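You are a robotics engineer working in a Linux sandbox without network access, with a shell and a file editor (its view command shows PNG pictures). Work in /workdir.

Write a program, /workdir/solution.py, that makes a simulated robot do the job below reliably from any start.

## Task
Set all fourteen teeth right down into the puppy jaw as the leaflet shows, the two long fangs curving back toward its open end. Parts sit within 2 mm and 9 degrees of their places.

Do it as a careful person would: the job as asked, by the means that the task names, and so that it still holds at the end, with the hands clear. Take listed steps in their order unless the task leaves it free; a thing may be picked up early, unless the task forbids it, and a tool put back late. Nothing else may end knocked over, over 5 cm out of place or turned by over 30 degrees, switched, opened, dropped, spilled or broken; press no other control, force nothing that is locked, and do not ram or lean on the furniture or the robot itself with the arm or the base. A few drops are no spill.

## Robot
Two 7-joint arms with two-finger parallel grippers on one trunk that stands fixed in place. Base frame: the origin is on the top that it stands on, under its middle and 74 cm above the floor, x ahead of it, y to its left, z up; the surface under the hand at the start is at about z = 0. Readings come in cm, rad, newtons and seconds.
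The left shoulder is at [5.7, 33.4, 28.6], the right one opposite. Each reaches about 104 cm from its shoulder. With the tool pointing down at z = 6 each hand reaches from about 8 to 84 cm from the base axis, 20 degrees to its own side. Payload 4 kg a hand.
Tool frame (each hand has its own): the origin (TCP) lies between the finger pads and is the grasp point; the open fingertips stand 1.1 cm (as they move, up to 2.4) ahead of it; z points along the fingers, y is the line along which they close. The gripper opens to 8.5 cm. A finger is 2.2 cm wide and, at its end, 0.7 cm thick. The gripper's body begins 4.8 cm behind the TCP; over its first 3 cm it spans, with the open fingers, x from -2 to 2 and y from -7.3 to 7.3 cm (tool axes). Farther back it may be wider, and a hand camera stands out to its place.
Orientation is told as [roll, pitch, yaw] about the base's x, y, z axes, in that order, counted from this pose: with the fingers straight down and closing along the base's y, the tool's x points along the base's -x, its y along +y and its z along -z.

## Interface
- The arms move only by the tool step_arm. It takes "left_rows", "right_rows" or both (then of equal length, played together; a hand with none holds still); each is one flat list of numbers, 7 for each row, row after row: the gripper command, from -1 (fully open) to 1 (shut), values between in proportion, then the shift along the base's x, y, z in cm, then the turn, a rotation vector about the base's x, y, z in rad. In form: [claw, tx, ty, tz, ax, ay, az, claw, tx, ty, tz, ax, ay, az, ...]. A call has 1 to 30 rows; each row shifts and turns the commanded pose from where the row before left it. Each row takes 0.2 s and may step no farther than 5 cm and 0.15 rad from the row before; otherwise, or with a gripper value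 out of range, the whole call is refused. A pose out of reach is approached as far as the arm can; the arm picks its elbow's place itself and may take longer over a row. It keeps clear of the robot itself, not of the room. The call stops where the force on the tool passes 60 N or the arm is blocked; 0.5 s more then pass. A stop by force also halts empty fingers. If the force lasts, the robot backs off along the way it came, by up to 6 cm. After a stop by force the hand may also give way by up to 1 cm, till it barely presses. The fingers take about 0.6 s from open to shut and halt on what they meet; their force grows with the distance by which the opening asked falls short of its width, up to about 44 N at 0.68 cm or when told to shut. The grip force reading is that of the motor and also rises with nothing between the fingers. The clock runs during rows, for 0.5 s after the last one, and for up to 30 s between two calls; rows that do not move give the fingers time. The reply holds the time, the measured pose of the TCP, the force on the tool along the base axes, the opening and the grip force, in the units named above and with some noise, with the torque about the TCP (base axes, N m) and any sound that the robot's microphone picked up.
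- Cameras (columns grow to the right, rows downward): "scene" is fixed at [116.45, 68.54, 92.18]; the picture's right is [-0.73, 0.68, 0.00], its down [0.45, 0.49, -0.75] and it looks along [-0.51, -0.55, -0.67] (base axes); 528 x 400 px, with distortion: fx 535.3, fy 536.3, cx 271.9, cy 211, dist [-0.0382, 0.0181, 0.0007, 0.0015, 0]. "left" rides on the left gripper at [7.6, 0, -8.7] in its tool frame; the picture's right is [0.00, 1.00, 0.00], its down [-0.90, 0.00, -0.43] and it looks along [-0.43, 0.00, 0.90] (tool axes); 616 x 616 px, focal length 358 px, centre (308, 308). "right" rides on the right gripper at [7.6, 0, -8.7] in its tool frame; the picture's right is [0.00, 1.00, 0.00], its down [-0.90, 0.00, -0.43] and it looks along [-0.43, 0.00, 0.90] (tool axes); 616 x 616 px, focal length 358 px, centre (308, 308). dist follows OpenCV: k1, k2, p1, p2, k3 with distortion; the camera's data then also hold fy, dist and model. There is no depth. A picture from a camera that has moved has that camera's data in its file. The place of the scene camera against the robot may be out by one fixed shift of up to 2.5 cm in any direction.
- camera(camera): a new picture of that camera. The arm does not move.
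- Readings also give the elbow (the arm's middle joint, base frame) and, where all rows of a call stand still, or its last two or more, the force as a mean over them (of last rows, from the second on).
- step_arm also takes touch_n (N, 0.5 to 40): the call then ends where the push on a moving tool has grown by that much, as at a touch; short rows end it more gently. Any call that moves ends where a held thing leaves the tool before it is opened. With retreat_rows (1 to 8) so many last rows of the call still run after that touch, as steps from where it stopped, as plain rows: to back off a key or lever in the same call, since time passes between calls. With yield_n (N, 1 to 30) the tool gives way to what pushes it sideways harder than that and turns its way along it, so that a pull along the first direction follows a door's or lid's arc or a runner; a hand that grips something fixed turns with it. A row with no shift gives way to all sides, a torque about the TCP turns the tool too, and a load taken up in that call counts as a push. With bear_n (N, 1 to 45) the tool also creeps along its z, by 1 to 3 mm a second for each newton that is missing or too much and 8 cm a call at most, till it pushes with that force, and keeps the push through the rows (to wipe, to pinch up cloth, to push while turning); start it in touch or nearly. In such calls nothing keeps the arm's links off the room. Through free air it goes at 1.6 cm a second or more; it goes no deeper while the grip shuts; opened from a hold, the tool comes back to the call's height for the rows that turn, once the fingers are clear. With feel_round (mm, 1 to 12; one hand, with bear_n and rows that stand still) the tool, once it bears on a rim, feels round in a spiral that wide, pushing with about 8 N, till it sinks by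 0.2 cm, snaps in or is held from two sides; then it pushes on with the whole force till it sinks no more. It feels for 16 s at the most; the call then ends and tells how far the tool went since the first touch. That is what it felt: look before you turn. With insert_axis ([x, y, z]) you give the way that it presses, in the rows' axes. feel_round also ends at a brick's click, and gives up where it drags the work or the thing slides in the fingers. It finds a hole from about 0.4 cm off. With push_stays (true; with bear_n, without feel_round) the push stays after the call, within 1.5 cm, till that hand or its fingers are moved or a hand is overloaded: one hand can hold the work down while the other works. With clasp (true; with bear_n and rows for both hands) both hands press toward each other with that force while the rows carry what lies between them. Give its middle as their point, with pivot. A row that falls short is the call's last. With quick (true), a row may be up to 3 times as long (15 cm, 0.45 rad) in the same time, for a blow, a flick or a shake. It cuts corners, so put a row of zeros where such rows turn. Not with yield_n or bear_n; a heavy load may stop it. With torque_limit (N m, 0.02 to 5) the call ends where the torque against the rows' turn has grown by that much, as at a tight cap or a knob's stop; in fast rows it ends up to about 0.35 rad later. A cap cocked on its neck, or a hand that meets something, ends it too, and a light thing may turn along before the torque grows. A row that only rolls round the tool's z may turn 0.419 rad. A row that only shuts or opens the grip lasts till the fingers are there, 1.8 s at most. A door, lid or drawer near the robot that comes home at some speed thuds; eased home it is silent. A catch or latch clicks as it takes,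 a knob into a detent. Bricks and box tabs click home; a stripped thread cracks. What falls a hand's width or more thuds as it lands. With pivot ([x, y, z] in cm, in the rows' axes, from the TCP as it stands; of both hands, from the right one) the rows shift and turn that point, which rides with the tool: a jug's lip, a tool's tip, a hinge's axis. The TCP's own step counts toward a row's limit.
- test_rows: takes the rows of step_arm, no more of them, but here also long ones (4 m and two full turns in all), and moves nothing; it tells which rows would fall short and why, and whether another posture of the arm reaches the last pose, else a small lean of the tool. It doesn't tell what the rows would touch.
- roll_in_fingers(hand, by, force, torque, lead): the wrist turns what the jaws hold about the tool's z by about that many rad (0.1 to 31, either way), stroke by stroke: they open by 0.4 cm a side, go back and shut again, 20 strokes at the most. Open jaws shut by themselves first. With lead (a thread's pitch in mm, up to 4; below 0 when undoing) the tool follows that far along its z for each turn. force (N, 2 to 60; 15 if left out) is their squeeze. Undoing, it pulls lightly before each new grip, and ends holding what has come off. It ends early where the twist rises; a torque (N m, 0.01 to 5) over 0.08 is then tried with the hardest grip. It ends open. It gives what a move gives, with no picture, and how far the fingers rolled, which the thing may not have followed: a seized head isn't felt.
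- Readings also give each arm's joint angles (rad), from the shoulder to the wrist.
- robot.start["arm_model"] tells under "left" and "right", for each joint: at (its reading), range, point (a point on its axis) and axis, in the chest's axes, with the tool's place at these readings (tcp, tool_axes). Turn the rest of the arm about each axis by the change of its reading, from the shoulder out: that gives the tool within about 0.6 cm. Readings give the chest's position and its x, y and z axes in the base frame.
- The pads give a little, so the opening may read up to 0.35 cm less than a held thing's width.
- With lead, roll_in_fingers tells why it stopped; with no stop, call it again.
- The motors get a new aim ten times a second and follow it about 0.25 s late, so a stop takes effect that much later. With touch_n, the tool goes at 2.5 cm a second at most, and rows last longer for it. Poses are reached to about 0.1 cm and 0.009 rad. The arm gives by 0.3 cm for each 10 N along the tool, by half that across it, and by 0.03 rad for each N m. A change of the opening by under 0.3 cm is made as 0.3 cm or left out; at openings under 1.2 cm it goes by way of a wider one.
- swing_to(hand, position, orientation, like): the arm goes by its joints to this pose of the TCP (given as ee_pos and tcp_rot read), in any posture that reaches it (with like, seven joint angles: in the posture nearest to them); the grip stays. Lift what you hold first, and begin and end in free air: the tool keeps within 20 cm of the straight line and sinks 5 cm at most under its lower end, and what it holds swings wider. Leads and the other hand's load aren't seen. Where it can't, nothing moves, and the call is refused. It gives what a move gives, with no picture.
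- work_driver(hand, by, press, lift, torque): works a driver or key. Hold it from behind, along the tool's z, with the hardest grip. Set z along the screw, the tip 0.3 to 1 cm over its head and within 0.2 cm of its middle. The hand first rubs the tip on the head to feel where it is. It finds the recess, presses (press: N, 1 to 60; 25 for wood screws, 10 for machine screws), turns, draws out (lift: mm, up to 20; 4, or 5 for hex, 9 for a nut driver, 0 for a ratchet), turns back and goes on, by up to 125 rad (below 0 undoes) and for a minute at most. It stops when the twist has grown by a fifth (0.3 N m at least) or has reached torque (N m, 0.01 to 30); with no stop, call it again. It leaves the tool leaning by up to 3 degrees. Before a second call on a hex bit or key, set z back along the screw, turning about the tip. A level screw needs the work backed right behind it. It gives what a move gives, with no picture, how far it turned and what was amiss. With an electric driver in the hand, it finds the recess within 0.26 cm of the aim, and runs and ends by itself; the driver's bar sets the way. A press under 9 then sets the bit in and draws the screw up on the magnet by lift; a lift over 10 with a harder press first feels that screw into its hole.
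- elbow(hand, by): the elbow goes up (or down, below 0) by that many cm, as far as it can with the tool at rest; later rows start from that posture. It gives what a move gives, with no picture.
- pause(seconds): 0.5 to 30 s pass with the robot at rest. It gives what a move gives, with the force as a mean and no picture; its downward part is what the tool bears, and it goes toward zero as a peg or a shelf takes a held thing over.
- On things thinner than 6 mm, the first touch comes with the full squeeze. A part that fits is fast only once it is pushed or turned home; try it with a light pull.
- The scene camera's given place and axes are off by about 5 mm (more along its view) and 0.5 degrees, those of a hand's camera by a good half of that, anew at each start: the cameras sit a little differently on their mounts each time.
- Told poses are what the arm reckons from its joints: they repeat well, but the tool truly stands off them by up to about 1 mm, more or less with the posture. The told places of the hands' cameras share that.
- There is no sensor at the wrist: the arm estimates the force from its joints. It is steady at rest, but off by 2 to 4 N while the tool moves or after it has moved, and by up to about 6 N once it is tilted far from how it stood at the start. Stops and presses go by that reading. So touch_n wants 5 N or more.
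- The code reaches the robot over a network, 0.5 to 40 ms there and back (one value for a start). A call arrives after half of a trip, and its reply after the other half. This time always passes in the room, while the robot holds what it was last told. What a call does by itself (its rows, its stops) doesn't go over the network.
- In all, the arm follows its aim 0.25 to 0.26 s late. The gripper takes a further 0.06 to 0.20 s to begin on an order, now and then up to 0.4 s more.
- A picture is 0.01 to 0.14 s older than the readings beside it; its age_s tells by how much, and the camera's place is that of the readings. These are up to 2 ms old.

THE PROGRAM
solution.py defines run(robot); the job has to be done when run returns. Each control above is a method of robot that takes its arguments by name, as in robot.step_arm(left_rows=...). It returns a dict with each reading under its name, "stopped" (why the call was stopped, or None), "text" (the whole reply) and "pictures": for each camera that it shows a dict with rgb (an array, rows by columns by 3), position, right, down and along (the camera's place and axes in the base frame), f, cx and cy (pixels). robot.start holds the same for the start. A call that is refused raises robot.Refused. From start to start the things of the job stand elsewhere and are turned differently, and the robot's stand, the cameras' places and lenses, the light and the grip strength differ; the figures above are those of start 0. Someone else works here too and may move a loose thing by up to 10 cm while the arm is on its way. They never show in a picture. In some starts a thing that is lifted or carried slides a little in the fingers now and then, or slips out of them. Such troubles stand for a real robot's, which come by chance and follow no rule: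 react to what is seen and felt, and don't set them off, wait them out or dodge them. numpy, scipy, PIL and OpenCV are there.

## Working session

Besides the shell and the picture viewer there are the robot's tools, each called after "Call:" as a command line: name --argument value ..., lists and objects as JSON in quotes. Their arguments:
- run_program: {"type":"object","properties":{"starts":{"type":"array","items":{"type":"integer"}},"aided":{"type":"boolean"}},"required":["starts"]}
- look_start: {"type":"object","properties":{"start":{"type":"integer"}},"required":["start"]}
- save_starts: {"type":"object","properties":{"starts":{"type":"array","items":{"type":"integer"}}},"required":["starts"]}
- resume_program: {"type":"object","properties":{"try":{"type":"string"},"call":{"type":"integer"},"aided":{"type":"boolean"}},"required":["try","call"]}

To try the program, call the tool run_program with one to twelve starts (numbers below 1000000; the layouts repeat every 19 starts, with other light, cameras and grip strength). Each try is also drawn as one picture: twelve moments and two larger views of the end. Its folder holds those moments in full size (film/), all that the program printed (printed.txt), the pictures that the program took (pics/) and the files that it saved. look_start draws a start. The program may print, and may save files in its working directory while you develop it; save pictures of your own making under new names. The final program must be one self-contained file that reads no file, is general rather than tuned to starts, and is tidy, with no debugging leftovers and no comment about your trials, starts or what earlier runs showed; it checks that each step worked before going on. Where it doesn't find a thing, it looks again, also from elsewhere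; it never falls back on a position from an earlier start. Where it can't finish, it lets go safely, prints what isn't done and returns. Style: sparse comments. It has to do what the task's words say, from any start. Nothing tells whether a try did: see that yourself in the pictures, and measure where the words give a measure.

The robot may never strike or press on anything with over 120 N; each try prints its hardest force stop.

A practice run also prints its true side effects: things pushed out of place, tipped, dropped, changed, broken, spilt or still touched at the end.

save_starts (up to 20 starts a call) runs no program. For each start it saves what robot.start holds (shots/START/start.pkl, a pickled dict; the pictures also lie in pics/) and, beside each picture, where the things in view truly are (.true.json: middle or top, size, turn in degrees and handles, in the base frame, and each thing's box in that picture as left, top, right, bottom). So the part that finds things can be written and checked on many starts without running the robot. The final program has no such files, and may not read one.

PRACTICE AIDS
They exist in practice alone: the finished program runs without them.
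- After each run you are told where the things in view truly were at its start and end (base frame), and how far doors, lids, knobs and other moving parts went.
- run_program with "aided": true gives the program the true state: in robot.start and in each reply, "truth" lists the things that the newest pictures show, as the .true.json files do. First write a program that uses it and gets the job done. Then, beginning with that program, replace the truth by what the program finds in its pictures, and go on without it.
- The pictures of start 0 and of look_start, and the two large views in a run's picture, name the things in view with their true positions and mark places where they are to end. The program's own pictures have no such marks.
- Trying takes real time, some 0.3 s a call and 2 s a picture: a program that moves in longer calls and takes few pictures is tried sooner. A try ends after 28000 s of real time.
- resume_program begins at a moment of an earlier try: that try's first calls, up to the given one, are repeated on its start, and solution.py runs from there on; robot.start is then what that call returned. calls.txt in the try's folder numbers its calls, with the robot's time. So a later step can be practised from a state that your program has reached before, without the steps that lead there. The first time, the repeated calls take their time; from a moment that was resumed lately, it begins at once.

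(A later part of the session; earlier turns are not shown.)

```bash
cd /workdir && cat src/b_vision.py | tail -n +331
```

```text
    _, _, stats, middles = cv2.connectedComponentsWithStats(mask)
    return [(middle, s[4]) for middle, s in zip(middles[1:], stats[1:]) if s[4] < 3000]


def best_fits(views, guesses, count):
    fits = sorted(guesses, key=lambda guess: -likeness(views, guess))[:count]
    for reaches in ((6, 4), (3, 2, 1.5)):
        fits = [fit_tooth(views, tooth, FALLEN_PLAY, reaches=reaches) for tooth in fits]
    return fits


def find_fallen(views, masks, kind, near, ground, expected):
    """A tooth in any pose, whose root is within a few centimetres of near; None if there is none."""
    steps = np.arange(-2.6, 2.61, 0.2)
    places = near + np.array(list(product(steps, repeat=3)))
    places = places[places[:, 2] > 0.2].reshape(-1, 1, 3)
    blurred = [cv2.GaussianBlur(view.root_colour(kind) / (1 + 6 * mask), (0, 0), 7) for view, mask in zip(views, masks)]
    merit = np.prod([sample(image, view.project(places)) + 0.02 for image, view in zip(blurred, views)], axis=0)
    root = places[merit.argmax(), 0]
    turns = np.arange(0, np.pi if kind.two_way else 2 * np.pi, np.pi / 12)
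    lying = []
    for tilt, yaws in ((25, 8), (55, 16), (80, 24), (100, 24), (125, 16), (160, 6)):
        for yaw, roll in product(np.arange(yaws) * 2 * np.pi / yaws, turns[::3]):
            turn = Rotation.from_euler("ZYZ", (yaw, np.radians(tilt), roll)).as_rotvec()
            lying.append(Tooth(kind, frame(root, turn) @ frame((0, 0, -0.45 * kind.depth)), False))
    standing = [slid_to_fit(view, Tooth(kind, level(*place[:2], z, yaw), False), 30)
                for place, yaw, view in product((root, near), turns, views)
                for z in set(ground(place + rectangle(0, 1, 1)).round(1))]
    fits = best_fits(views, lying, 12) + best_fits(views, standing, 6) + best_fits(views, expected, 1)
    for rounds_left in (2, 1, 0):
        tooth = max(fits, key=lambda fit: likeness(views, fit))
        share = np.mean([agreement(view, tooth) or 0 for view in views])
        if share > 0.8 or likeness(views, tooth) < -1.5 or not rounds_left:
            break
        nearby = [Tooth(kind, shifted(tooth.pose @ level(0, 0, z, roll), side * 0.4), False)
                  for z, roll, side in product((-0.5, 0, 0.5), turns[::2], (X, -X, Y, -Y, Z, -Z))]
        fits = [tooth] + best_fits(views, nearby, 10)
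    DBG("  fallen", tooth.kind.name, tooth.middle, tooth.pose[2, :3], likeness(views, tooth), share)
    return tooth if share > 0.62 and likeness(views, tooth) > 0.2 else None


# ---------------------------------------------------------------- jaw and trays


def plan_grid(half_x, half_y, cell):
    nx, ny = int(half_x / cell), int(half_y / cell)
    return np.stack(np.meshgrid(np.arange(-nx, nx + 1), np.arange(-ny, ny + 1)), -1) * cell


def match_plan(views, feature, z, stencil, middle, radius, cell, yaws, away_from=()):
    """Lay a stencil (a function of x, y) on the pictures' plan at height z: best pose and its merit."""
    grid = plan_grid(radius + 17, radius + 17, cell) + middle[:2]
    points = np.dstack([grid, np.full(grid.shape[:2], z)])
    total, count = np.zeros((2, *grid.shape[:2]), np.float32)
    for view in views:
        shown = view.shows(points)
        total += shown * (2 * sample(getattr(view, feature), view.project(points)) - 1)
        count += shown
    plan = total / np.maximum(count, 1)
    local = plan_grid(17, 17, cell)
    edge = len(local) // 2
    places = grid[edge:-edge, edge:-edge]
    allowed = np.ones(places.shape[:2], bool)
    for pose in away_from:
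        allowed &= np.linalg.norm(places - pose[:2, 3], axis=-1) > 16
    best, best_merit = None, -np.inf
    for yaw in yaws:
        weights = stencil(local @ level(0, 0, 0, yaw)[:2, :2]).astype(np.float32)
        weights /= 2 * np.where(weights > 0, weights[weights > 0].sum(), -weights[weights < 0].sum())
        merit = np.where(allowed, cv2.matchTemplate(plan, weights, cv2.TM_CCORR), -1)
        if merit.max() > best_merit:
            best_merit = float(merit.max())
            best = level(*places[np.unravel_index(merit.argmax(), merit.shape)], z, yaw)
    return best, best_merit


def draw_gum():
    gum = np.zeros((360, 360), np.uint8)
    cv2.fillPoly(gum, [np.round((GUM + 18) * 160).astype(np.int32)], 1, shift=4)
    x, y = np.meshgrid(np.arange(360) / 10 - 18, np.arange(360) / 10 - 18)
    outside = cv2.distanceTransform(1 - gum, cv2.DIST_L2, 5) / 10
    tongue = (x / 3.2) ** 2 + ((y - 1.8) / 8) ** 2 < 1
    weights = gum - 1.0 * ((outside > 0.2) & (outside < 2.5) & ~tongue)
    for socket in SOCKETS:
        half_x, half_y, _ = socket.kind.root
        weights[(abs(x - socket.x) < half_x + RIM) & (abs(y - socket.y) < half_y + RIM)] = -2
    return outside, weights.astype(np.float32)


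GUM_DISTANCE, GUM_WEIGHTS = draw_gum()


def jaw_height(points):
    """The height of the jaw's surface over the table, at points in its frame."""
    xy = points[:, :2]
    tongue = 1 - (xy[:, 0] / 3.2) ** 2 - ((xy[:, 1] - 1.8) / 8) ** 2
    height = PLATE_TOP * (abs(xy) < PLATE).all(1) + TONGUE_HEIGHT * np.sqrt(np.maximum(tongue, 0))
    return np.where(sample(GUM_DISTANCE, (xy[None] + 18) * 10)[0] < 0.4, GUM_TOP, height)


def gum_stencil(xy):
    return sample(GUM_WEIGHTS, (xy + 18) * 10)


def jaw_stencil(xy):
    radius = np.hypot(xy[..., 0] / 8.5, xy[..., 1] / 10.5)
    return 1.0 * (radius < 1) - ((radius > 1.3) & (radius < 1.6))


def tray_stencil(xy):
    outside = (abs(xy) - TRAY).max(-1)
    return ramp(-outside, 0, 0.4) - ramp(outside, 0, 0.4) * (outside < 2)


WORK_MIDDLE = np.array([50.0, 0.0])


def spot_jaw(views):
    pose, merit = match_plan(views, "pink", 3.0, jaw_stencil, WORK_MIDDLE, 55, 0.6,
                             np.radians(np.arange(0, 180, 20)))
    return pose if merit > 0.4 else None


def spot_tray(views, away_from, middle=WORK_MIDDLE, radius=65):
    pose, merit = match_plan(views, "slate", 1.5, tray_stencil, middle, radius, 0.6,
                             np.radians(np.arange(0, 180, 6)), away_from)
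    if merit < 0.42:
        return None
    return match_plan(views, "slate", 1.5, tray_stencil, pose[:2, 3], 1.5, 0.2,
                      heading(pose) + np.radians(np.arange(-5, 5.1, 1)))[0]


def outline_jaw(view, near, radius):
    """The jaw's pose from the shape of its gum, to a few millimetres."""
    pose, merit = match_plan([view], "pink", GUM_TOP, gum_stencil, near, radius, 0.3,
                             np.radians(np.arange(0, 360, 5)))
    pose, merit = match_plan([view], "pink", GUM_TOP, gum_stencil, pose[:2, 3], 1, 0.12,
                             heading(pose) + np.radians(np.arange(-4, 4.1, 0.8)))
    return pose if merit > 0.3 else None


def rims_shown(view, jaw, sockets, covered):
    shown = []
    for socket in sockets:
        border = apply(jaw, socket.border)
        hidden = sample(covered, view.project(border)[None], cv2.INTER_NEAREST).any()
        if view.shows(border, margin=8).all() and not hidden:
            shown.append(socket)
    return shown


def ivory_over(view, jaw, socket):
    """How much of a socket's mouth is hidden by a crown."""
    mouth = apply(jaw, section(0.3, *np.multiply(socket.kind.root[:2], 0.6)) + socket.mouth)
    return float(sample(view.ivory, view.project(mouth)[None]).mean())


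def rim_marks(view, jaw, sockets, reach):
    """Marks on the middles of the open sockets, found by the two edges of their rims."""
    cell, found = 0.02, []
    for socket in sockets:
        half = np.array(socket.kind.root[:2]) + 0.017
        local = plan_grid(*(half + RIM + 0.12), cell)
        steps = int(reach / cell)
        grid = plan_grid(*(local[-1, -1] + (steps + 0.5) * cell), cell)
        points = apply(jaw, np.dstack([grid, np.zeros(grid.shape[:2])]) + socket.mouth)
        patch = cv2.GaussianBlur(sample(view.rgb, view.project(points), cv2.INTER_CUBIC), (0, 0), 1)
        merit = 0
        for axis in (0, 1):
            edge = np.sqrt(np.linalg.norm(np.gradient(patch, axis=1 - axis), axis=2))
            lines = sum(np.exp(-0.5 * ((abs(local[..., axis]) - half[axis] - out) / 0.03) ** 2)
                        * (abs(local[..., 1 - axis]) < half[1 - axis] + out) for out in (0, RIM))
            merit = merit + cv2.matchTemplate(edge, (lines / lines.sum()).astype(np.float32), cv2.TM_CCORR)
        i, j = np.unravel_index(merit.argmax(), merit.shape)
        if min(i, j) > 0 and max(i, j) < 2 * steps and merit[i, j] > 3.0:
            shift = np.array([j + peak_offset(*merit[i, j - 1:j + 2]) - steps,
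                              i + peak_offset(*merit[i - 1:i + 2, j]) - steps, 0]) * cell
            found.append(np.r_[socket.mouth, view.project(apply(jaw, socket.mouth + shift))])
    found = np.repeat(np.reshape(found, (-1, 5)), 2, axis=0)
    return Marks(view, found[:, :3], found[:, 3:], np.tile(np.eye(2), (len(found) // 2, 1)), 0.15)


def fit_mount(marks, jaw):
    """The camera's error on its mount and the jaw's pose, from rims seen from several sides."""
    def unpack(x):
        return (frame(x[:3] * 0.3, x[3:6] * 0.005),
                level(*(jaw[:2, 3] + x[6:8] * 3), GUM_TOP + x[8] * 0.04, heading(jaw) + x[9] * 0.3))

    def misses(x):
        mount, pose = unpack(x)
        for m, sway in zip(marks, x[10:].reshape(-1, 6)):
            m.view.pose = shifted(m.view.told @ mount @ frame(turn=sway[3:] * 4e-4), sway[:3] * 0.02)
        return np.concatenate([m.misses(pose) / m.spread for m in marks] + [x])

    fit = least_squares(misses, np.zeros(10 + 6 * len(marks)), loss="soft_l1", f_scale=2.0, max_nfev=40)
    seen = misses(fit.x)[:-len(fit.x)]
    sound = np.mean(abs(seen) < 3) > 0.8 and abs(fit.x).max() < 15
    return unpack(fit.x) if sound else None


# ---------------------------------------------------------------- teeth on a tray


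def crown_blobs(view, tray):
    """The bright blobs on a tray: a picture of their labels, and their middles."""
    area = np.zeros(view.rgb.shape[:2], np.uint8)
    corners = view.project(apply(tray, rectangle(0.3, TRAY[0] - 1.2, TRAY[1] - 1.2)))
    cv2.fillConvexPoly(area, np.clip(corners, -3000, 3000).astype(np.int32), 1)
    smooth = np.log(cv2.GaussianBlur(view.rgb, (0, 0), 0.8) + 8)
    warmth = 2.0 * smooth[..., 0] - 1.3 * smooth[..., 2]
    ground = cv2.medianBlur(np.clip(warmth * 50, 0, 255).astype(np.uint8), 75) / 50
    ground = np.minimum(ground, np.median(warmth[area > 0]) + 0.15) if area.any() else ground
    bright = (warmth - ground > 0.34) & (view.ivory > 0.2) & (area > 0)
    bright = cv2.morphologyEx(bright.astype(np.uint8), cv2.MORPH_OPEN, np.ones((3, 3), np.uint8))
    _, labels, stats, middles = cv2.connectedComponentsWithStats(bright)
    return np.where(area > 0, labels, -1), [m for m, s in zip(middles[1:], stats[1:]) if s[4] > 50]


def overlap(view, labels, tooth):
    """How well the crown's shape covers the blob under it."""
    mask = paint(view, tooth.kind, tooth.pose, np.zeros(labels.shape, np.uint8), parts=slice(1, None))
    mask = (mask > 0) & (labels >= 0)
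    under = labels[mask]
    if not under.any():
        return 0.0
    blob = labels == np.bincount(under[under > 0]).argmax()
    return (blob & mask).sum() / (blob | mask).sum()


def teeth_on_tray(views, tray):
    """Tell each standing tooth by the kind and turn whose outline fits best in all views."""
    blobs = [crown_blobs(view, tray) for view in views]
    teeth = []
    for view, (_, middles) in zip(views, blobs):
        for pixel in middles:
            if covered_by(view, teeth)[int(pixel[1]), int(pixel[0])]:
                continue
            guesses = []
            for kind, flip in product(KINDS, (0, np.pi)):
                if flip and kind.two_way:
                    continue
                x, y, _ = view.on_level(pixel, TRAY_FLOOR + 0.6 * kind.depth + 0.4 * kind.top)
                tooth = Tooth(kind, level(x, y, TRAY_FLOOR, heading(tray) + flip))
                tooth = slid_to_fit(view, tooth, 9)
                tooth = fit_tooth(views, tooth, STANDING_PLAY, reaches=(4, 2))
                shares = [(share + overlap(v, labels, tooth)) / 2 for v, (labels, _) in zip(views, blobs)
                          if (share := agreement(v, tooth)) is not None]
                guesses.append((np.mean(shares) if shares else 0, tooth))
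            share, tooth = max(guesses, key=lambda guess: guess[0])
            DBG("tray", tooth.kind.name, tooth.pose[:2, 3], sorted([round(g[0], 2) for g in guesses])[::-1][:3])
            if share > 0.65 and all(gap(tooth.pose, other.pose) > 2 for other in teeth):
                teeth.append(tooth)
    return teeth
```

```bash
cd /workdir && cat src/c_arm.py src/d_bench.py
```

```text
# ---------------------------------------------------------------- the arms

HAND = hand_points(2.0)
CAMERA_AT = np.array([7.6, 0, -8.7])
CAMERA_ALONG = np.array([-0.432, 0, 0.902])


class Trouble(Exception):
    """A step did not work."""


def split(pose):
    """A tool pose as x, y, z, its lean about x and y, and its yaw."""
    axis = np.cross(-Z, pose[:3, 2])
    lean = axis * np.arctan2(norm(axis), -pose[2, 2]) / max(norm(axis), 1e-9)
    return np.r_[pose[:3, 3], lean[:2], heading(frame(turn=-lean) @ pose @ DOWN)]


def join(state):
    return frame(state[:3], (state[3], state[4], 0)) @ frame(turn=(0, 0, state[5])) @ DOWN


def at_height(pose, z):
    return shifted(pose, Z * (z - pose[2, 3]))


class Arm:
    HIGH = LEAFLET_TOP + 7

    def __init__(self, robot, readings, name):
        self.robot, self.readings, self.name = robot, readings, name
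        self.camera = Camera()
        self.camera.view(robot.start["pictures"][name])
        self.calibrated = False
        self.parked = False
        self.asked = OPEN
        self.load = None   # the held tooth, in the tool's frame
        model = robot.start["arm_model"][name]
        points = np.array(model["point"]) + robot.start["chest position"]
        self.shoulder = np.r_[points[0, :2], points[1, 2]]
        self.hand_length = norm(np.subtract(model["tcp"], model["point"][5]))
        self.upper, self.fore = norm(points[3] - points[1]), norm(points[5] - points[3])
        self.roll_sign = np.sign(model["axis"][6][2])
        self.free_yaw = split(self.pose)[5] - self.roll - self.bearing(self.pose)
        self.first_posture = self.reading("joint angles")

    def reading(self, what):
        return np.array(self.readings[f"{self.name}_{what}"], float)

    @property
    def pose(self):
        turn = Rotation.from_euler("xyz", self.reading("tcp_rot")).as_rotvec()
        return frame(self.reading("ee_pos"), turn) @ DOWN

    @property
    def opening(self):
        return float(self.reading("gripper_width"))

    @property
    def roll(self):
        return self.roll_sign * self.reading("joint angles")[6]

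    @property
    def twisted(self):
        """Whether the shoulder or the forearm has wound itself up toward its end."""
        return abs(self.reading("joint angles")[:5:2]).max() > 2.2

    def wrist(self, pose):
        return apply(pose, (0, 0, -self.hand_length)) - self.shoulder

    def bearing(self, pose):
        wrist = self.wrist(pose)
        return np.arctan2(wrist[1], wrist[0])

    def wind(self, pose):
        """About how far the last joint stands from its middle at this pose."""
        return wrap(split(pose)[5] - self.free_yaw - self.bearing(pose))

    def too_far(self, pose):
        return norm(self.wrist(pose)) > self.upper + self.fore - 1.2

    def reaches(self, pose):
        return not self.too_far(pose) and norm(self.wrist(pose)[:2]) > 26 and abs(self.wind(pose)) < 2.75

    def strain(self, pose):
        return 0.3 * self.wind(pose) ** 2 + max(norm(self.wrist(pose)) - 62, 0) / 5

    def state(self, pose, roll=0.0):
        state = split(pose)
        middle = self.free_yaw + self.bearing(pose) + roll
        state[5] = middle + wrap(state[5] - middle)
        return state

    def rows(self, goals, pace=4.5, rows_a_leg=None):
        claw = 1 - 2 * self.asked / OPEN
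        rows, state = [], self.state(self.pose, self.roll)
        for goal in goals:
            change = self.state(goal) - state
            count = max(norm(change[:3]) / pace, (norm(change[3:5]) + abs(change[5])) / 0.14, 0.01)
            count = rows_a_leg or int(np.ceil(count))
            shares = np.ones(count) if rows_a_leg or pace < 1 else np.r_[0.4, np.ones(count), 0.3]
            for share in shares / shares.sum():
                before, state = state, state + change * share
                rows.append([claw, *(state - before)[:3], *turn_between(join(before), join(state))])
        return rows

    def play(self, rows, **options):
        for first in range(0, len(rows), 30):
            flat = [float(value) for row in rows[first:first + 30] for value in row]
            self.readings.update(self.robot.step_arm(**{f"{self.name}_rows": flat}, **options))
            if self.readings["stopped"]:
                return self.readings["stopped"]
        return None

    def can_follow(self, goals):
        rows = self.rows(goals, rows_a_leg=min(3, 30 // len(goals)))
        try:
            reply = self.robot.test_rows(**{f"{self.name}_rows": [float(v) for row in rows for v in row]})
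        except self.robot.Refused as e:
            DBG("test refused", e)
            return False
        DBG(None if "short" not in reply["text"] else reply["text"])
        return "short" not in reply["text"]

    def move(self, *goals, pace=4.5, **options):
        stopped = self.play(self.rows(goals, pace), **options)
        if stopped or norm(self.pose[:3, 3] - goals[-1][:3, 3]) > 0.8:
            raise Trouble(f"the {self.name} arm did not get there: {stopped or 'out of reach'}")

    def nudge(self, shift, turn=(0, 0, 0), count=1, **options):
        return self.play([[1 - 2 * self.asked / OPEN, *np.r_[shift, turn] / count]] * count, **options)

    def settle(self, goal):
        """Average out the joints' scatter."""
        for share in (1 / 2, 1 / 3):
            self.nudge((goal - self.pose)[:3, 3] * share, turn_between(self.pose, goal) * share)

    def sink(self, depth, force, pace):
        """Straight down until the push has grown by force; tells whether it did."""
        return bool(self.nudge(-Z * depth, count=max(1, int(np.ceil(depth / pace))), touch_n=force))

    def bear(self, force):
        self.nudge(np.zeros(3), count=6, bear_n=force, insert_axis=[0, 0, -1])

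    def grip(self, opening):
        self.asked = opening
        self.play([[1 - 2 * opening / OPEN, 0, 0, 0, 0, 0, 0]] * 2)

    def lift_elbow(self):
        """The elbow drifts sideways, which brings it down toward the leaflet."""
        wrist = self.wrist(self.pose)
        span = norm(wrist)
        bend = np.arccos(min((self.upper ** 2 + span ** 2 - self.fore ** 2) / (2 * self.upper * span), 1))
        sag = self.shoulder[2] + self.upper * np.sin(np.arcsin(wrist[2] / span) + bend) - self.reading("elbow")[2]
        if sag > 4:
            self.readings.update(self.robot.elbow(hand=self.name, by=float(sag - 1)))
            DBG("  elbow", sag, self.reading("elbow"), self.reading("joint angles"), self.readings["text"][:150].replace("\n", " "))

    def gate(self, pose):
        """A pose above the leaflet's height, as nearly over this one as the arm gets."""
        state = split(pose)
        state[2:5] = self.HIGH, 0, 0
        out = state[:2] - self.shoulder[:2]
        state[:2] = self.shoulder[:2] + out * np.clip(norm(out), 40, 56) / norm(out)
        return join(state)

    def hang(self, poses):
        """How far the hand and its load reach below the TCP in these poses."""
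        points = np.vstack([HAND] + ([self.load.points] if self.load else []))
        return max(-(points @ pose[2, :3]).min() for pose in poses)

    def between(self, start, goal):
        return [join(state) for state in np.linspace(self.state(start), self.state(goal), 12)]

    def route(self, goal, floor):
        """Up, across with everything above floor, and down; from the parking place by way of the gate."""
        here = self.gate(goal) if self.parked else self.pose
        over = floor + self.hang(self.between(here, goal))
        return [at_height(here, max(over, here[2, 3])), at_height(goal, max(over, goal[2, 3])), goal]

    def follow(self, route):
        legs, last = [], self.pose
        for pose in route:
            if norm(pose - last) > 0.1:
                legs.append(pose)
                last = pose
        self.parked = False
        self.move(*legs or route[-1:])
        self.lift_elbow()

    def park(self):
        if self.parked:
            return
        here = self.pose
        state = self.state(here, self.roll)
        state[:5] = *(self.shoulder[:2] + (27, 26 * np.sign(self.shoulder[1]))), self.HIGH, 0, 0
        state[5] -= self.wind(join(state)) - np.clip(self.roll, -1.8, 1.8)
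        self.play(self.rows([at_height(here, max(here[2, 3], 11 + self.hang([here]))), self.gate(here), join(state)]))
        if self.pose[2, 3] > 20 and (self.twisted or norm(self.pose[:3, 3] - state[:3]) > 1):
            self.readings.update(self.robot.swing_to(
                hand=self.name, position=state[:3].tolist(), orientation=[0, 0, float(wrap(state[5]))],
                like=[*self.first_posture[:6].tolist(), float(self.reading("joint angles")[6])]))
            DBG("swung", self.name, self.reading("joint angles"))
        if norm(self.pose[:3, 3] - state[:3]) > 1:
            raise Trouble(f"the {self.name} arm did not get out of the way")
        self.parked = True

    def look(self):
        picture = self.robot.camera(camera=self.name)["pictures"][self.name]
        return self.camera.view(picture, self.pose, self.opening)

    def yaw_at(self, target, wind):
        out = target - self.shoulder
        return self.free_yaw + np.arctan2(out[1], out[0]) + wind

    def viewpoints(self, target, distance, yaw):
        """Poses whose camera looks at the target, upright first and then leaning ever farther out."""
        out = np.append(target[:2] - self.shoulder[:2], 0)
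        for lean in np.radians((0, 10, -10, 20, -20, 30)):
            pose = frame(turn=np.cross(out, Z) / norm(out) * lean) @ level(0, 0, 0, yaw) @ DOWN
            along = apply(pose, CAMERA_ALONG)
            pose[:3, 3] = target - apply(pose, CAMERA_AT) - distance * along
            pose[:3, 3] += along * max(13.0 - pose[2, 3], 0) / along[2]
            if self.reaches(pose):
                yield pose


# ---------------------------------------------------------------- what stands where


class Bench:
    """Finds the jaw, the trays and the teeth, and keeps track of them."""

    def __init__(self, robot):
        self.robot = robot
        readings = dict(robot.start)
        self.arms = [Arm(robot, readings, name) for name in ("left", "right")]
        self.scene = Camera()
        self.jaw = None
        self.trays = []
        self.loose = []
        self.filled = {}   # socket: the half turn of its tooth
        self.stocktakings = 0

    @property
    def seated(self):
        return [Tooth(socket.kind, self.jaw @ socket.seat @ flip) for socket, flip in self.filled.items()]

    @property
    def empty(self):
        return [socket for socket in SOCKETS if socket not in self.filled]

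    @property
    def missing(self):
        """The kinds of which fewer are known than needed."""
        return [kind for kind in KINDS if sum(socket.kind is kind for socket in self.empty)
                > sum(tooth.kind is kind for tooth in self.loose)]

    @property
    def floor(self):
        """The height above which the hands are free to move."""
        return max([7.55] + [tooth.points[:, 2].max() for tooth in self.loose + self.seated]) + 1.25

    def ground(self, points):
        height = jaw_height(apply(inverse(self.jaw), points))
        for tray in self.trays:
            height = np.maximum(height, TRAY_TOP * (beyond(tray, TRAY, points) < 0))
        return height

    def outside(self, points):
        """How far the points are from the jaw and the trays, out where other things stand."""
        return np.maximum(np.min([beyond(pose, TRAY, points) for pose in [self.jaw] + self.trays], axis=0), 0)

    def overhang(self, tool):
        """How far the hand reaches to where the leaflet may stand: close by, and leaning away."""
        points = apply(tool, BULGES)
        heights = points[:, 2]
        return (self.outside(points) - 3.5 - 0.36 * heights)[heights < LEAFLET_TOP].max(initial=0)

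    def route(self, arm, goal, floor):
        """The lowest way that keeps off the leaflet, or else the highest within reach."""
        route = arm.route(goal, floor)
        for height in np.linspace(floor, LEAFLET_TOP + 0.5, 8)[1:]:
            higher = arm.route(goal, height)
            if not any(map(self.overhang, arm.between(*route[:2]))) or any(map(arm.too_far, higher[:2])):
                break
            route = higher
        return route

    def travel(self, arm, goal, floor):
        route = self.route(arm, goal, floor)
        if self.overhang(goal):
            arm.follow(route[:2])
            arm.move(goal, pace=1.0, touch_n=6)
        else:
            arm.follow(route)

    def use(self, arm):
        for other in self.arms:
            if other is not arm or arm.twisted:
                other.park()

    def arms_for(self, point):
        arms = [arm for arm in self.arms if arm.calibrated]
        return sorted(arms, key=lambda arm: abs(norm(point[:2] - arm.shoulder[:2]) - 45) + 8 * arm.parked)

    def look_at(self, arm, target, distance, yaws):
        self.use(arm)
        for farther, yaw in product((0, 6, 13, 22), yaws):
            for pose in arm.viewpoints(target, distance + farther, yaw):
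                if not self.overhang(pose) and arm.can_follow(self.route(arm, pose, 11)):
                    self.travel(arm, pose, 11)
                    return arm.look()
        return None

    def look_round(self, arm, target, distance, winds):
        """Pictures of a place from several sides."""
        arm.asked = arm.asked and OPEN
        views = []
        for wind in sorted(winds, reverse=bool(arm.roll > 0)):
            yaws = arm.yaw_at(target, wind * np.array([1, 0.7]))
            views.append(self.look_at(arm, target, distance + 5 * (len(views) % 2), yaws))
        return [view for view in views if view]

    def overviews(self):
        """The scene camera's picture, and then ever more from the hands, high over the table."""
        self.use(None)
        views = [self.scene.view(self.robot.camera(camera="scene")["pictures"]["scene"])]
        yield views
        for arm in self.arms:
            for sideways in (15, -28):
                goal = level(*(arm.shoulder[:2] + (42, sideways * np.sign(arm.shoulder[1]))), arm.HIGH, 0)
                arm.move(goal @ level(0, 0, 0, arm.yaw_at(goal[:3, 3], 0)) @ DOWN)
                views.append(arm.look())
            arm.parked = False
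            arm.park()
            yield views[1:]

    # ---- the jaw

    def calibrate(self, arm):
        """Fit the hand camera's mount to the rims, seen from four sides."""
        marks = []
        for view in self.look_round(arm, np.append(self.jaw[:2, 3], GUM_TOP), 22, (-1.9, -0.65, 0.65, 1.9)):
            jaw = outline_jaw(view, self.jaw[:2, 3], 13)
            if jaw is not None:
                self.jaw = jaw
                shown = rims_shown(view, jaw, self.empty, covered_by(view, self.seated))
                marks.append(rim_marks(view, jaw, shown, 0.4))
        marks = [m for m in marks if len(m.points) >= 8]
        fit = fit_mount(marks, self.jaw) if len(marks) >= 3 else None
        DBG("calibrate", arm.name, [len(m.points) // 2 for m in marks], fit and (fit[0][:3, 3], turn_between(np.eye(4), fit[0]) * 100, fit[1][:3, 3], np.degrees(heading(fit[1]))))
        if fit is None:
            raise Trouble("the jaw's rims could not be measured")
        arm.camera.mount, self.jaw = fit
        arm.calibrated = True

    def measure_jaw(self, view, held=()):
        """Correct the jaw's pose by its rims and teeth; tells whether they are where they should be."""
        seated = self.seated
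        shown = rims_shown(view, self.jaw, self.empty, covered_by(view, [*seated, *held]))
        rims = rim_marks(view, self.jaw, shown, 0.35)
        edges = []
        for tooth in seated:
            others = [t for t in (*seated, *held) if t is not tooth]
            edge, length = outline_marks(view, tooth, 3, covered_by(view, others))
            edge.points, edge.spread = apply(inverse(self.jaw) @ tooth.pose, edge.points), 2.0
            edges += [(edge, length)] * (length >= 25)
        marks = [rims] + [edge for edge, _ in edges]
        about = frame(apply(self.jaw, np.vstack([m.points for m in marks] + [np.zeros(3)]).mean(0)))
        jaw = solve_pose(level(*self.jaw[:2, 3], GUM_TOP, heading(self.jaw)),
                         (0.3, 0.3, 0.05, 0.002, 0.002, 0.01), about, marks)
        fitting = ((abs(rims.misses(jaw)).reshape(-1, 2).max(1) < 1).sum()
                   + sum((abs(edge.misses(jaw)) < 0.9).sum() > 0.5 * length for edge, length in edges))
        DBG("  jaw", fitting, "of", len(shown), "+", len(edges), jaw[:3, 3], np.degrees(heading(jaw)))
        if fitting < max(2, 0.4 * (len(shown) + len(edges))):
            return False
        self.jaw = jaw
        return True

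    def find_jaw(self, arm):
        """Find the jaw anew, near where it last was."""
        for wind in (0, 1.5, -1.5):
            target = np.append(self.jaw[:2, 3], GUM_TOP)
            view = self.look_at(arm, target, 28, arm.yaw_at(target, np.array([wind, wind + 0.6, wind - 0.6])))
            jaw = view and outline_jaw(view, target, 14)
            if jaw is not None:
                self.jaw = jaw
                if self.measure_jaw(view):
                    return
        raise Trouble("the jaw is not where it was")

    def occupants(self, view, socket):
        """For each way round: how well a tooth in the socket fits the picture, and how much too high it is."""
        covered = covered_by(view, [tooth for s, tooth in zip(self.filled, self.seated) if s is not socket])
        found = []
        for flip in HALF_TURNS[:1] if socket.kind.two_way else HALF_TURNS:
            tooth = Tooth(socket.kind, self.jaw @ socket.seat @ flip)
            fit = fit_tooth([view], tooth, (0.02, 0.02, 0.5, 0.01, 0.01, 0.01))
            share = agreement(view, fit, covered)
            found.append((np.nan, np.nan) if share is None else (share, fit.pose[2, 3] - tooth.pose[2, 3]))
        return np.array(found)

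    def check_sockets(self, sockets):
        """See from all sides which of these sockets hold a tooth; one that does not sit right counts as loose."""
        arm = self.arms_for(self.jaw[:3, 3])[0]
        middle = np.mean([socket.mouth for socket in sockets], axis=0) + Z
        seen = {socket: [] for socket in sockets}
        for view in self.look_round(arm, apply(self.jaw, middle), 22, (-1.9, -0.65, 0.65, 1.9)):
            if not self.measure_jaw(view):
                continue
            for socket in sockets:
                fits = self.occupants(view, socket)
                if not np.isnan(fits).any():
                    seen[socket].append((fits, ivory_over(view, self.jaw, socket)))
        if min(map(len, seen.values())) < 2:
            raise Trouble("the sockets could not be seen")
        doubtful = []
        for socket, sights in seen.items():
            fits, ivory = (np.median(values, axis=0) for values in zip(*sights))
            way = fits[:, 0].argmax()
            share, high = fits[way]
            DBG("  socket", socket.kind.name, socket.x, len(sights), way, share, high, ivory)
            if ivory < 0.2 and share < 0.75:
                self.filled.pop(socket, None)
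            elif share > 0.65 and way == 0 and high < 0.25:
                self.filled.setdefault(socket, HALF_TURNS[0])
            elif share > 0.65:
                self.filled.pop(socket, None)
                self.add_loose(Tooth(socket.kind, shifted(self.jaw @ socket.seat @ HALF_TURNS[way], Z * max(high, 0))))
            elif socket in self.filled:
                doubtful.append(socket)
        for socket in doubtful:
            flip = self.filled.pop(socket)
            if not self.examine(socket.kind, apply(self.jaw, socket.mouth)):
                self.filled[socket] = flip

    # ---- the teeth

    def add_loose(self, tooth):
        new = all(norm(tooth.middle - other.middle) > 0.8 for other in self.loose + self.seated)
        self.loose += [tooth] * new
        return new

    def survey(self, tray, turn):
        """Find the teeth that stand in a tray's holes; gives the tray's pose, or None."""
        views = []
        for arm in self.arms_for(tray[:3, 3]):
            arm.asked = OPEN
            for yaw in heading(tray) + turn + np.array([0, -np.pi / 2]):
                yaws = sorted((yaw, yaw + np.pi), key=lambda yaw: abs(arm.wind(level(*tray[:3, 3], yaw) @ DOWN)))
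                views += filter(None, [self.look_at(arm, tray[:3, 3], 29, yaws)])
            if len(views) >= 2:
                break
        tray = spot_tray(views, [self.jaw], tray[:2, 3], 12) if views else None
        if tray is not None:
            self.loose = [t for t in self.loose if not t.sunk or beyond(tray, TRAY, t.middle) > 0]
            for tooth in teeth_on_tray(views, tray):
                self.add_loose(tooth)
        return tray

    def take_stock(self):
        """Find everything afresh."""
        self.stocktakings += 1
        for views in self.overviews():
            jaw, trays = spot_jaw(views), []
            while jaw is not None and len(trays) < 2 and (tray := spot_tray(views, [jaw] + trays)) is not None:
                trays.append(tray)
            if len(trays) == 2:
                break
        if jaw is None:
            raise Trouble("the jaw is not to be seen")
        self.jaw, self.trays = jaw, trays
        arms = [arm for arm in self.arms if norm(jaw[:2, 3] - arm.shoulder[:2]) < 68]
        if not arms:
            raise Trouble("the jaw is out of reach")
        if all(arm.calibrated for arm in arms) or self.filled:
            self.find_jaw(self.arms_for(jaw[:3, 3])[0])
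        for arm in arms:
            if not arm.calibrated and len(self.empty) >= 6:
                self.calibrate(arm)
        astray, self.loose = [tooth for tooth in self.loose if not tooth.sunk], []
        self.trays = [found for tray in trays if (found := self.survey(tray, np.pi / 4)) is not None]
        for tooth in astray:
            if tooth.kind in self.missing:
                self.examine(tooth.kind, tooth.root, tooth)
        if self.missing:
            self.check_sockets(SOCKETS)
        if self.missing:
            self.search([pose[:3, 3] for pose in [tooth.pose for tooth in astray] + [self.jaw] + self.trays])
        if self.missing:
            self.trays, turn = trays, 0.5 * self.stocktakings
            self.trays = [found for tray in trays if (found := self.survey(tray, turn)) is not None]
        if self.missing and self.stocktakings % 3 == 0:
            self.search([apply(pose, (x, y, 0)) for pose in self.trays for x, y in product((-16, 16), repeat=2)])

    def examine(self, kind, near, *expected):
        """Look closely for a loose tooth; tells whether a new one was found."""
        for arm in self.arms_for(near):
            views = self.look_round(arm, near, 19, (-1.7, 0, 1.7))
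            if len(views) >= 2:
                tooth = find_fallen(views, map(self.explained, views), kind, near, self.ground, expected)
                return tooth is not None and self.add_loose(tooth)
        return False

    def explained(self, view):
        """A mask of the known teeth and of the rims, which have the roots' colours too."""
        covered = covered_by(view, [Tooth(t.kind, t.pose, False) for t in self.loose] + self.seated)
        for socket in SOCKETS:
            cv2.fillConvexPoly(covered, view.project(apply(self.jaw, socket.border)).round().astype(np.int32), 1)
        return covered

    def suspects(self, view):
        """Places with the colour of a missing tooth's root, the likeliest first."""
        found = []
        for kind in self.missing:
            for pixel, area in root_blobs(view, kind, self.explained(view)):
                ray = np.array([view.on_level(pixel, z) for z in np.arange(5.2, 0.4, -0.2)])
                point = ray[np.argmax(ray[:, 2] < self.ground(ray) + 0.7)]
                area *= (norm(point - view.eye) / view.focal[0]) ** 2
                if 0.15 < area < 9 and self.outside(point) < 30:
                    found.append((min(area, 1.5) - self.outside(point) / 15, kind, point))
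        return [suspect[1:] for suspect in sorted(found, key=lambda suspect: -suspect[0])]

    def search(self, places):
        """Look round these places for fallen teeth; out on the table two views have to agree."""
        seen, examined = [], []
        first = 2.2 * np.sin(self.stocktakings)
        for wind, place in product((first, first - 2.4 * np.sign(first)), places):
            for arm in self.arms_for(place)[:1]:
                for view in self.look_round(arm, np.append(place[:2], 2.0), 33, [wind]):
                    suspects = self.suspects(view)
                    likely = [(kind, point) for kind, point in suspects if self.outside(point) < 3
                              or any(kind is other and norm(point - there) < 1.5 for other, there in seen)]
                    seen += suspects
                    for kind, point in likely[:3]:
                        DBG("  suspect", kind.name, point)
                        if kind in self.missing and all(norm(point - other) > 2 for other in examined):
                            examined.append(point)
                            self.examine(kind, point)
            if not self.missing:
                return
```

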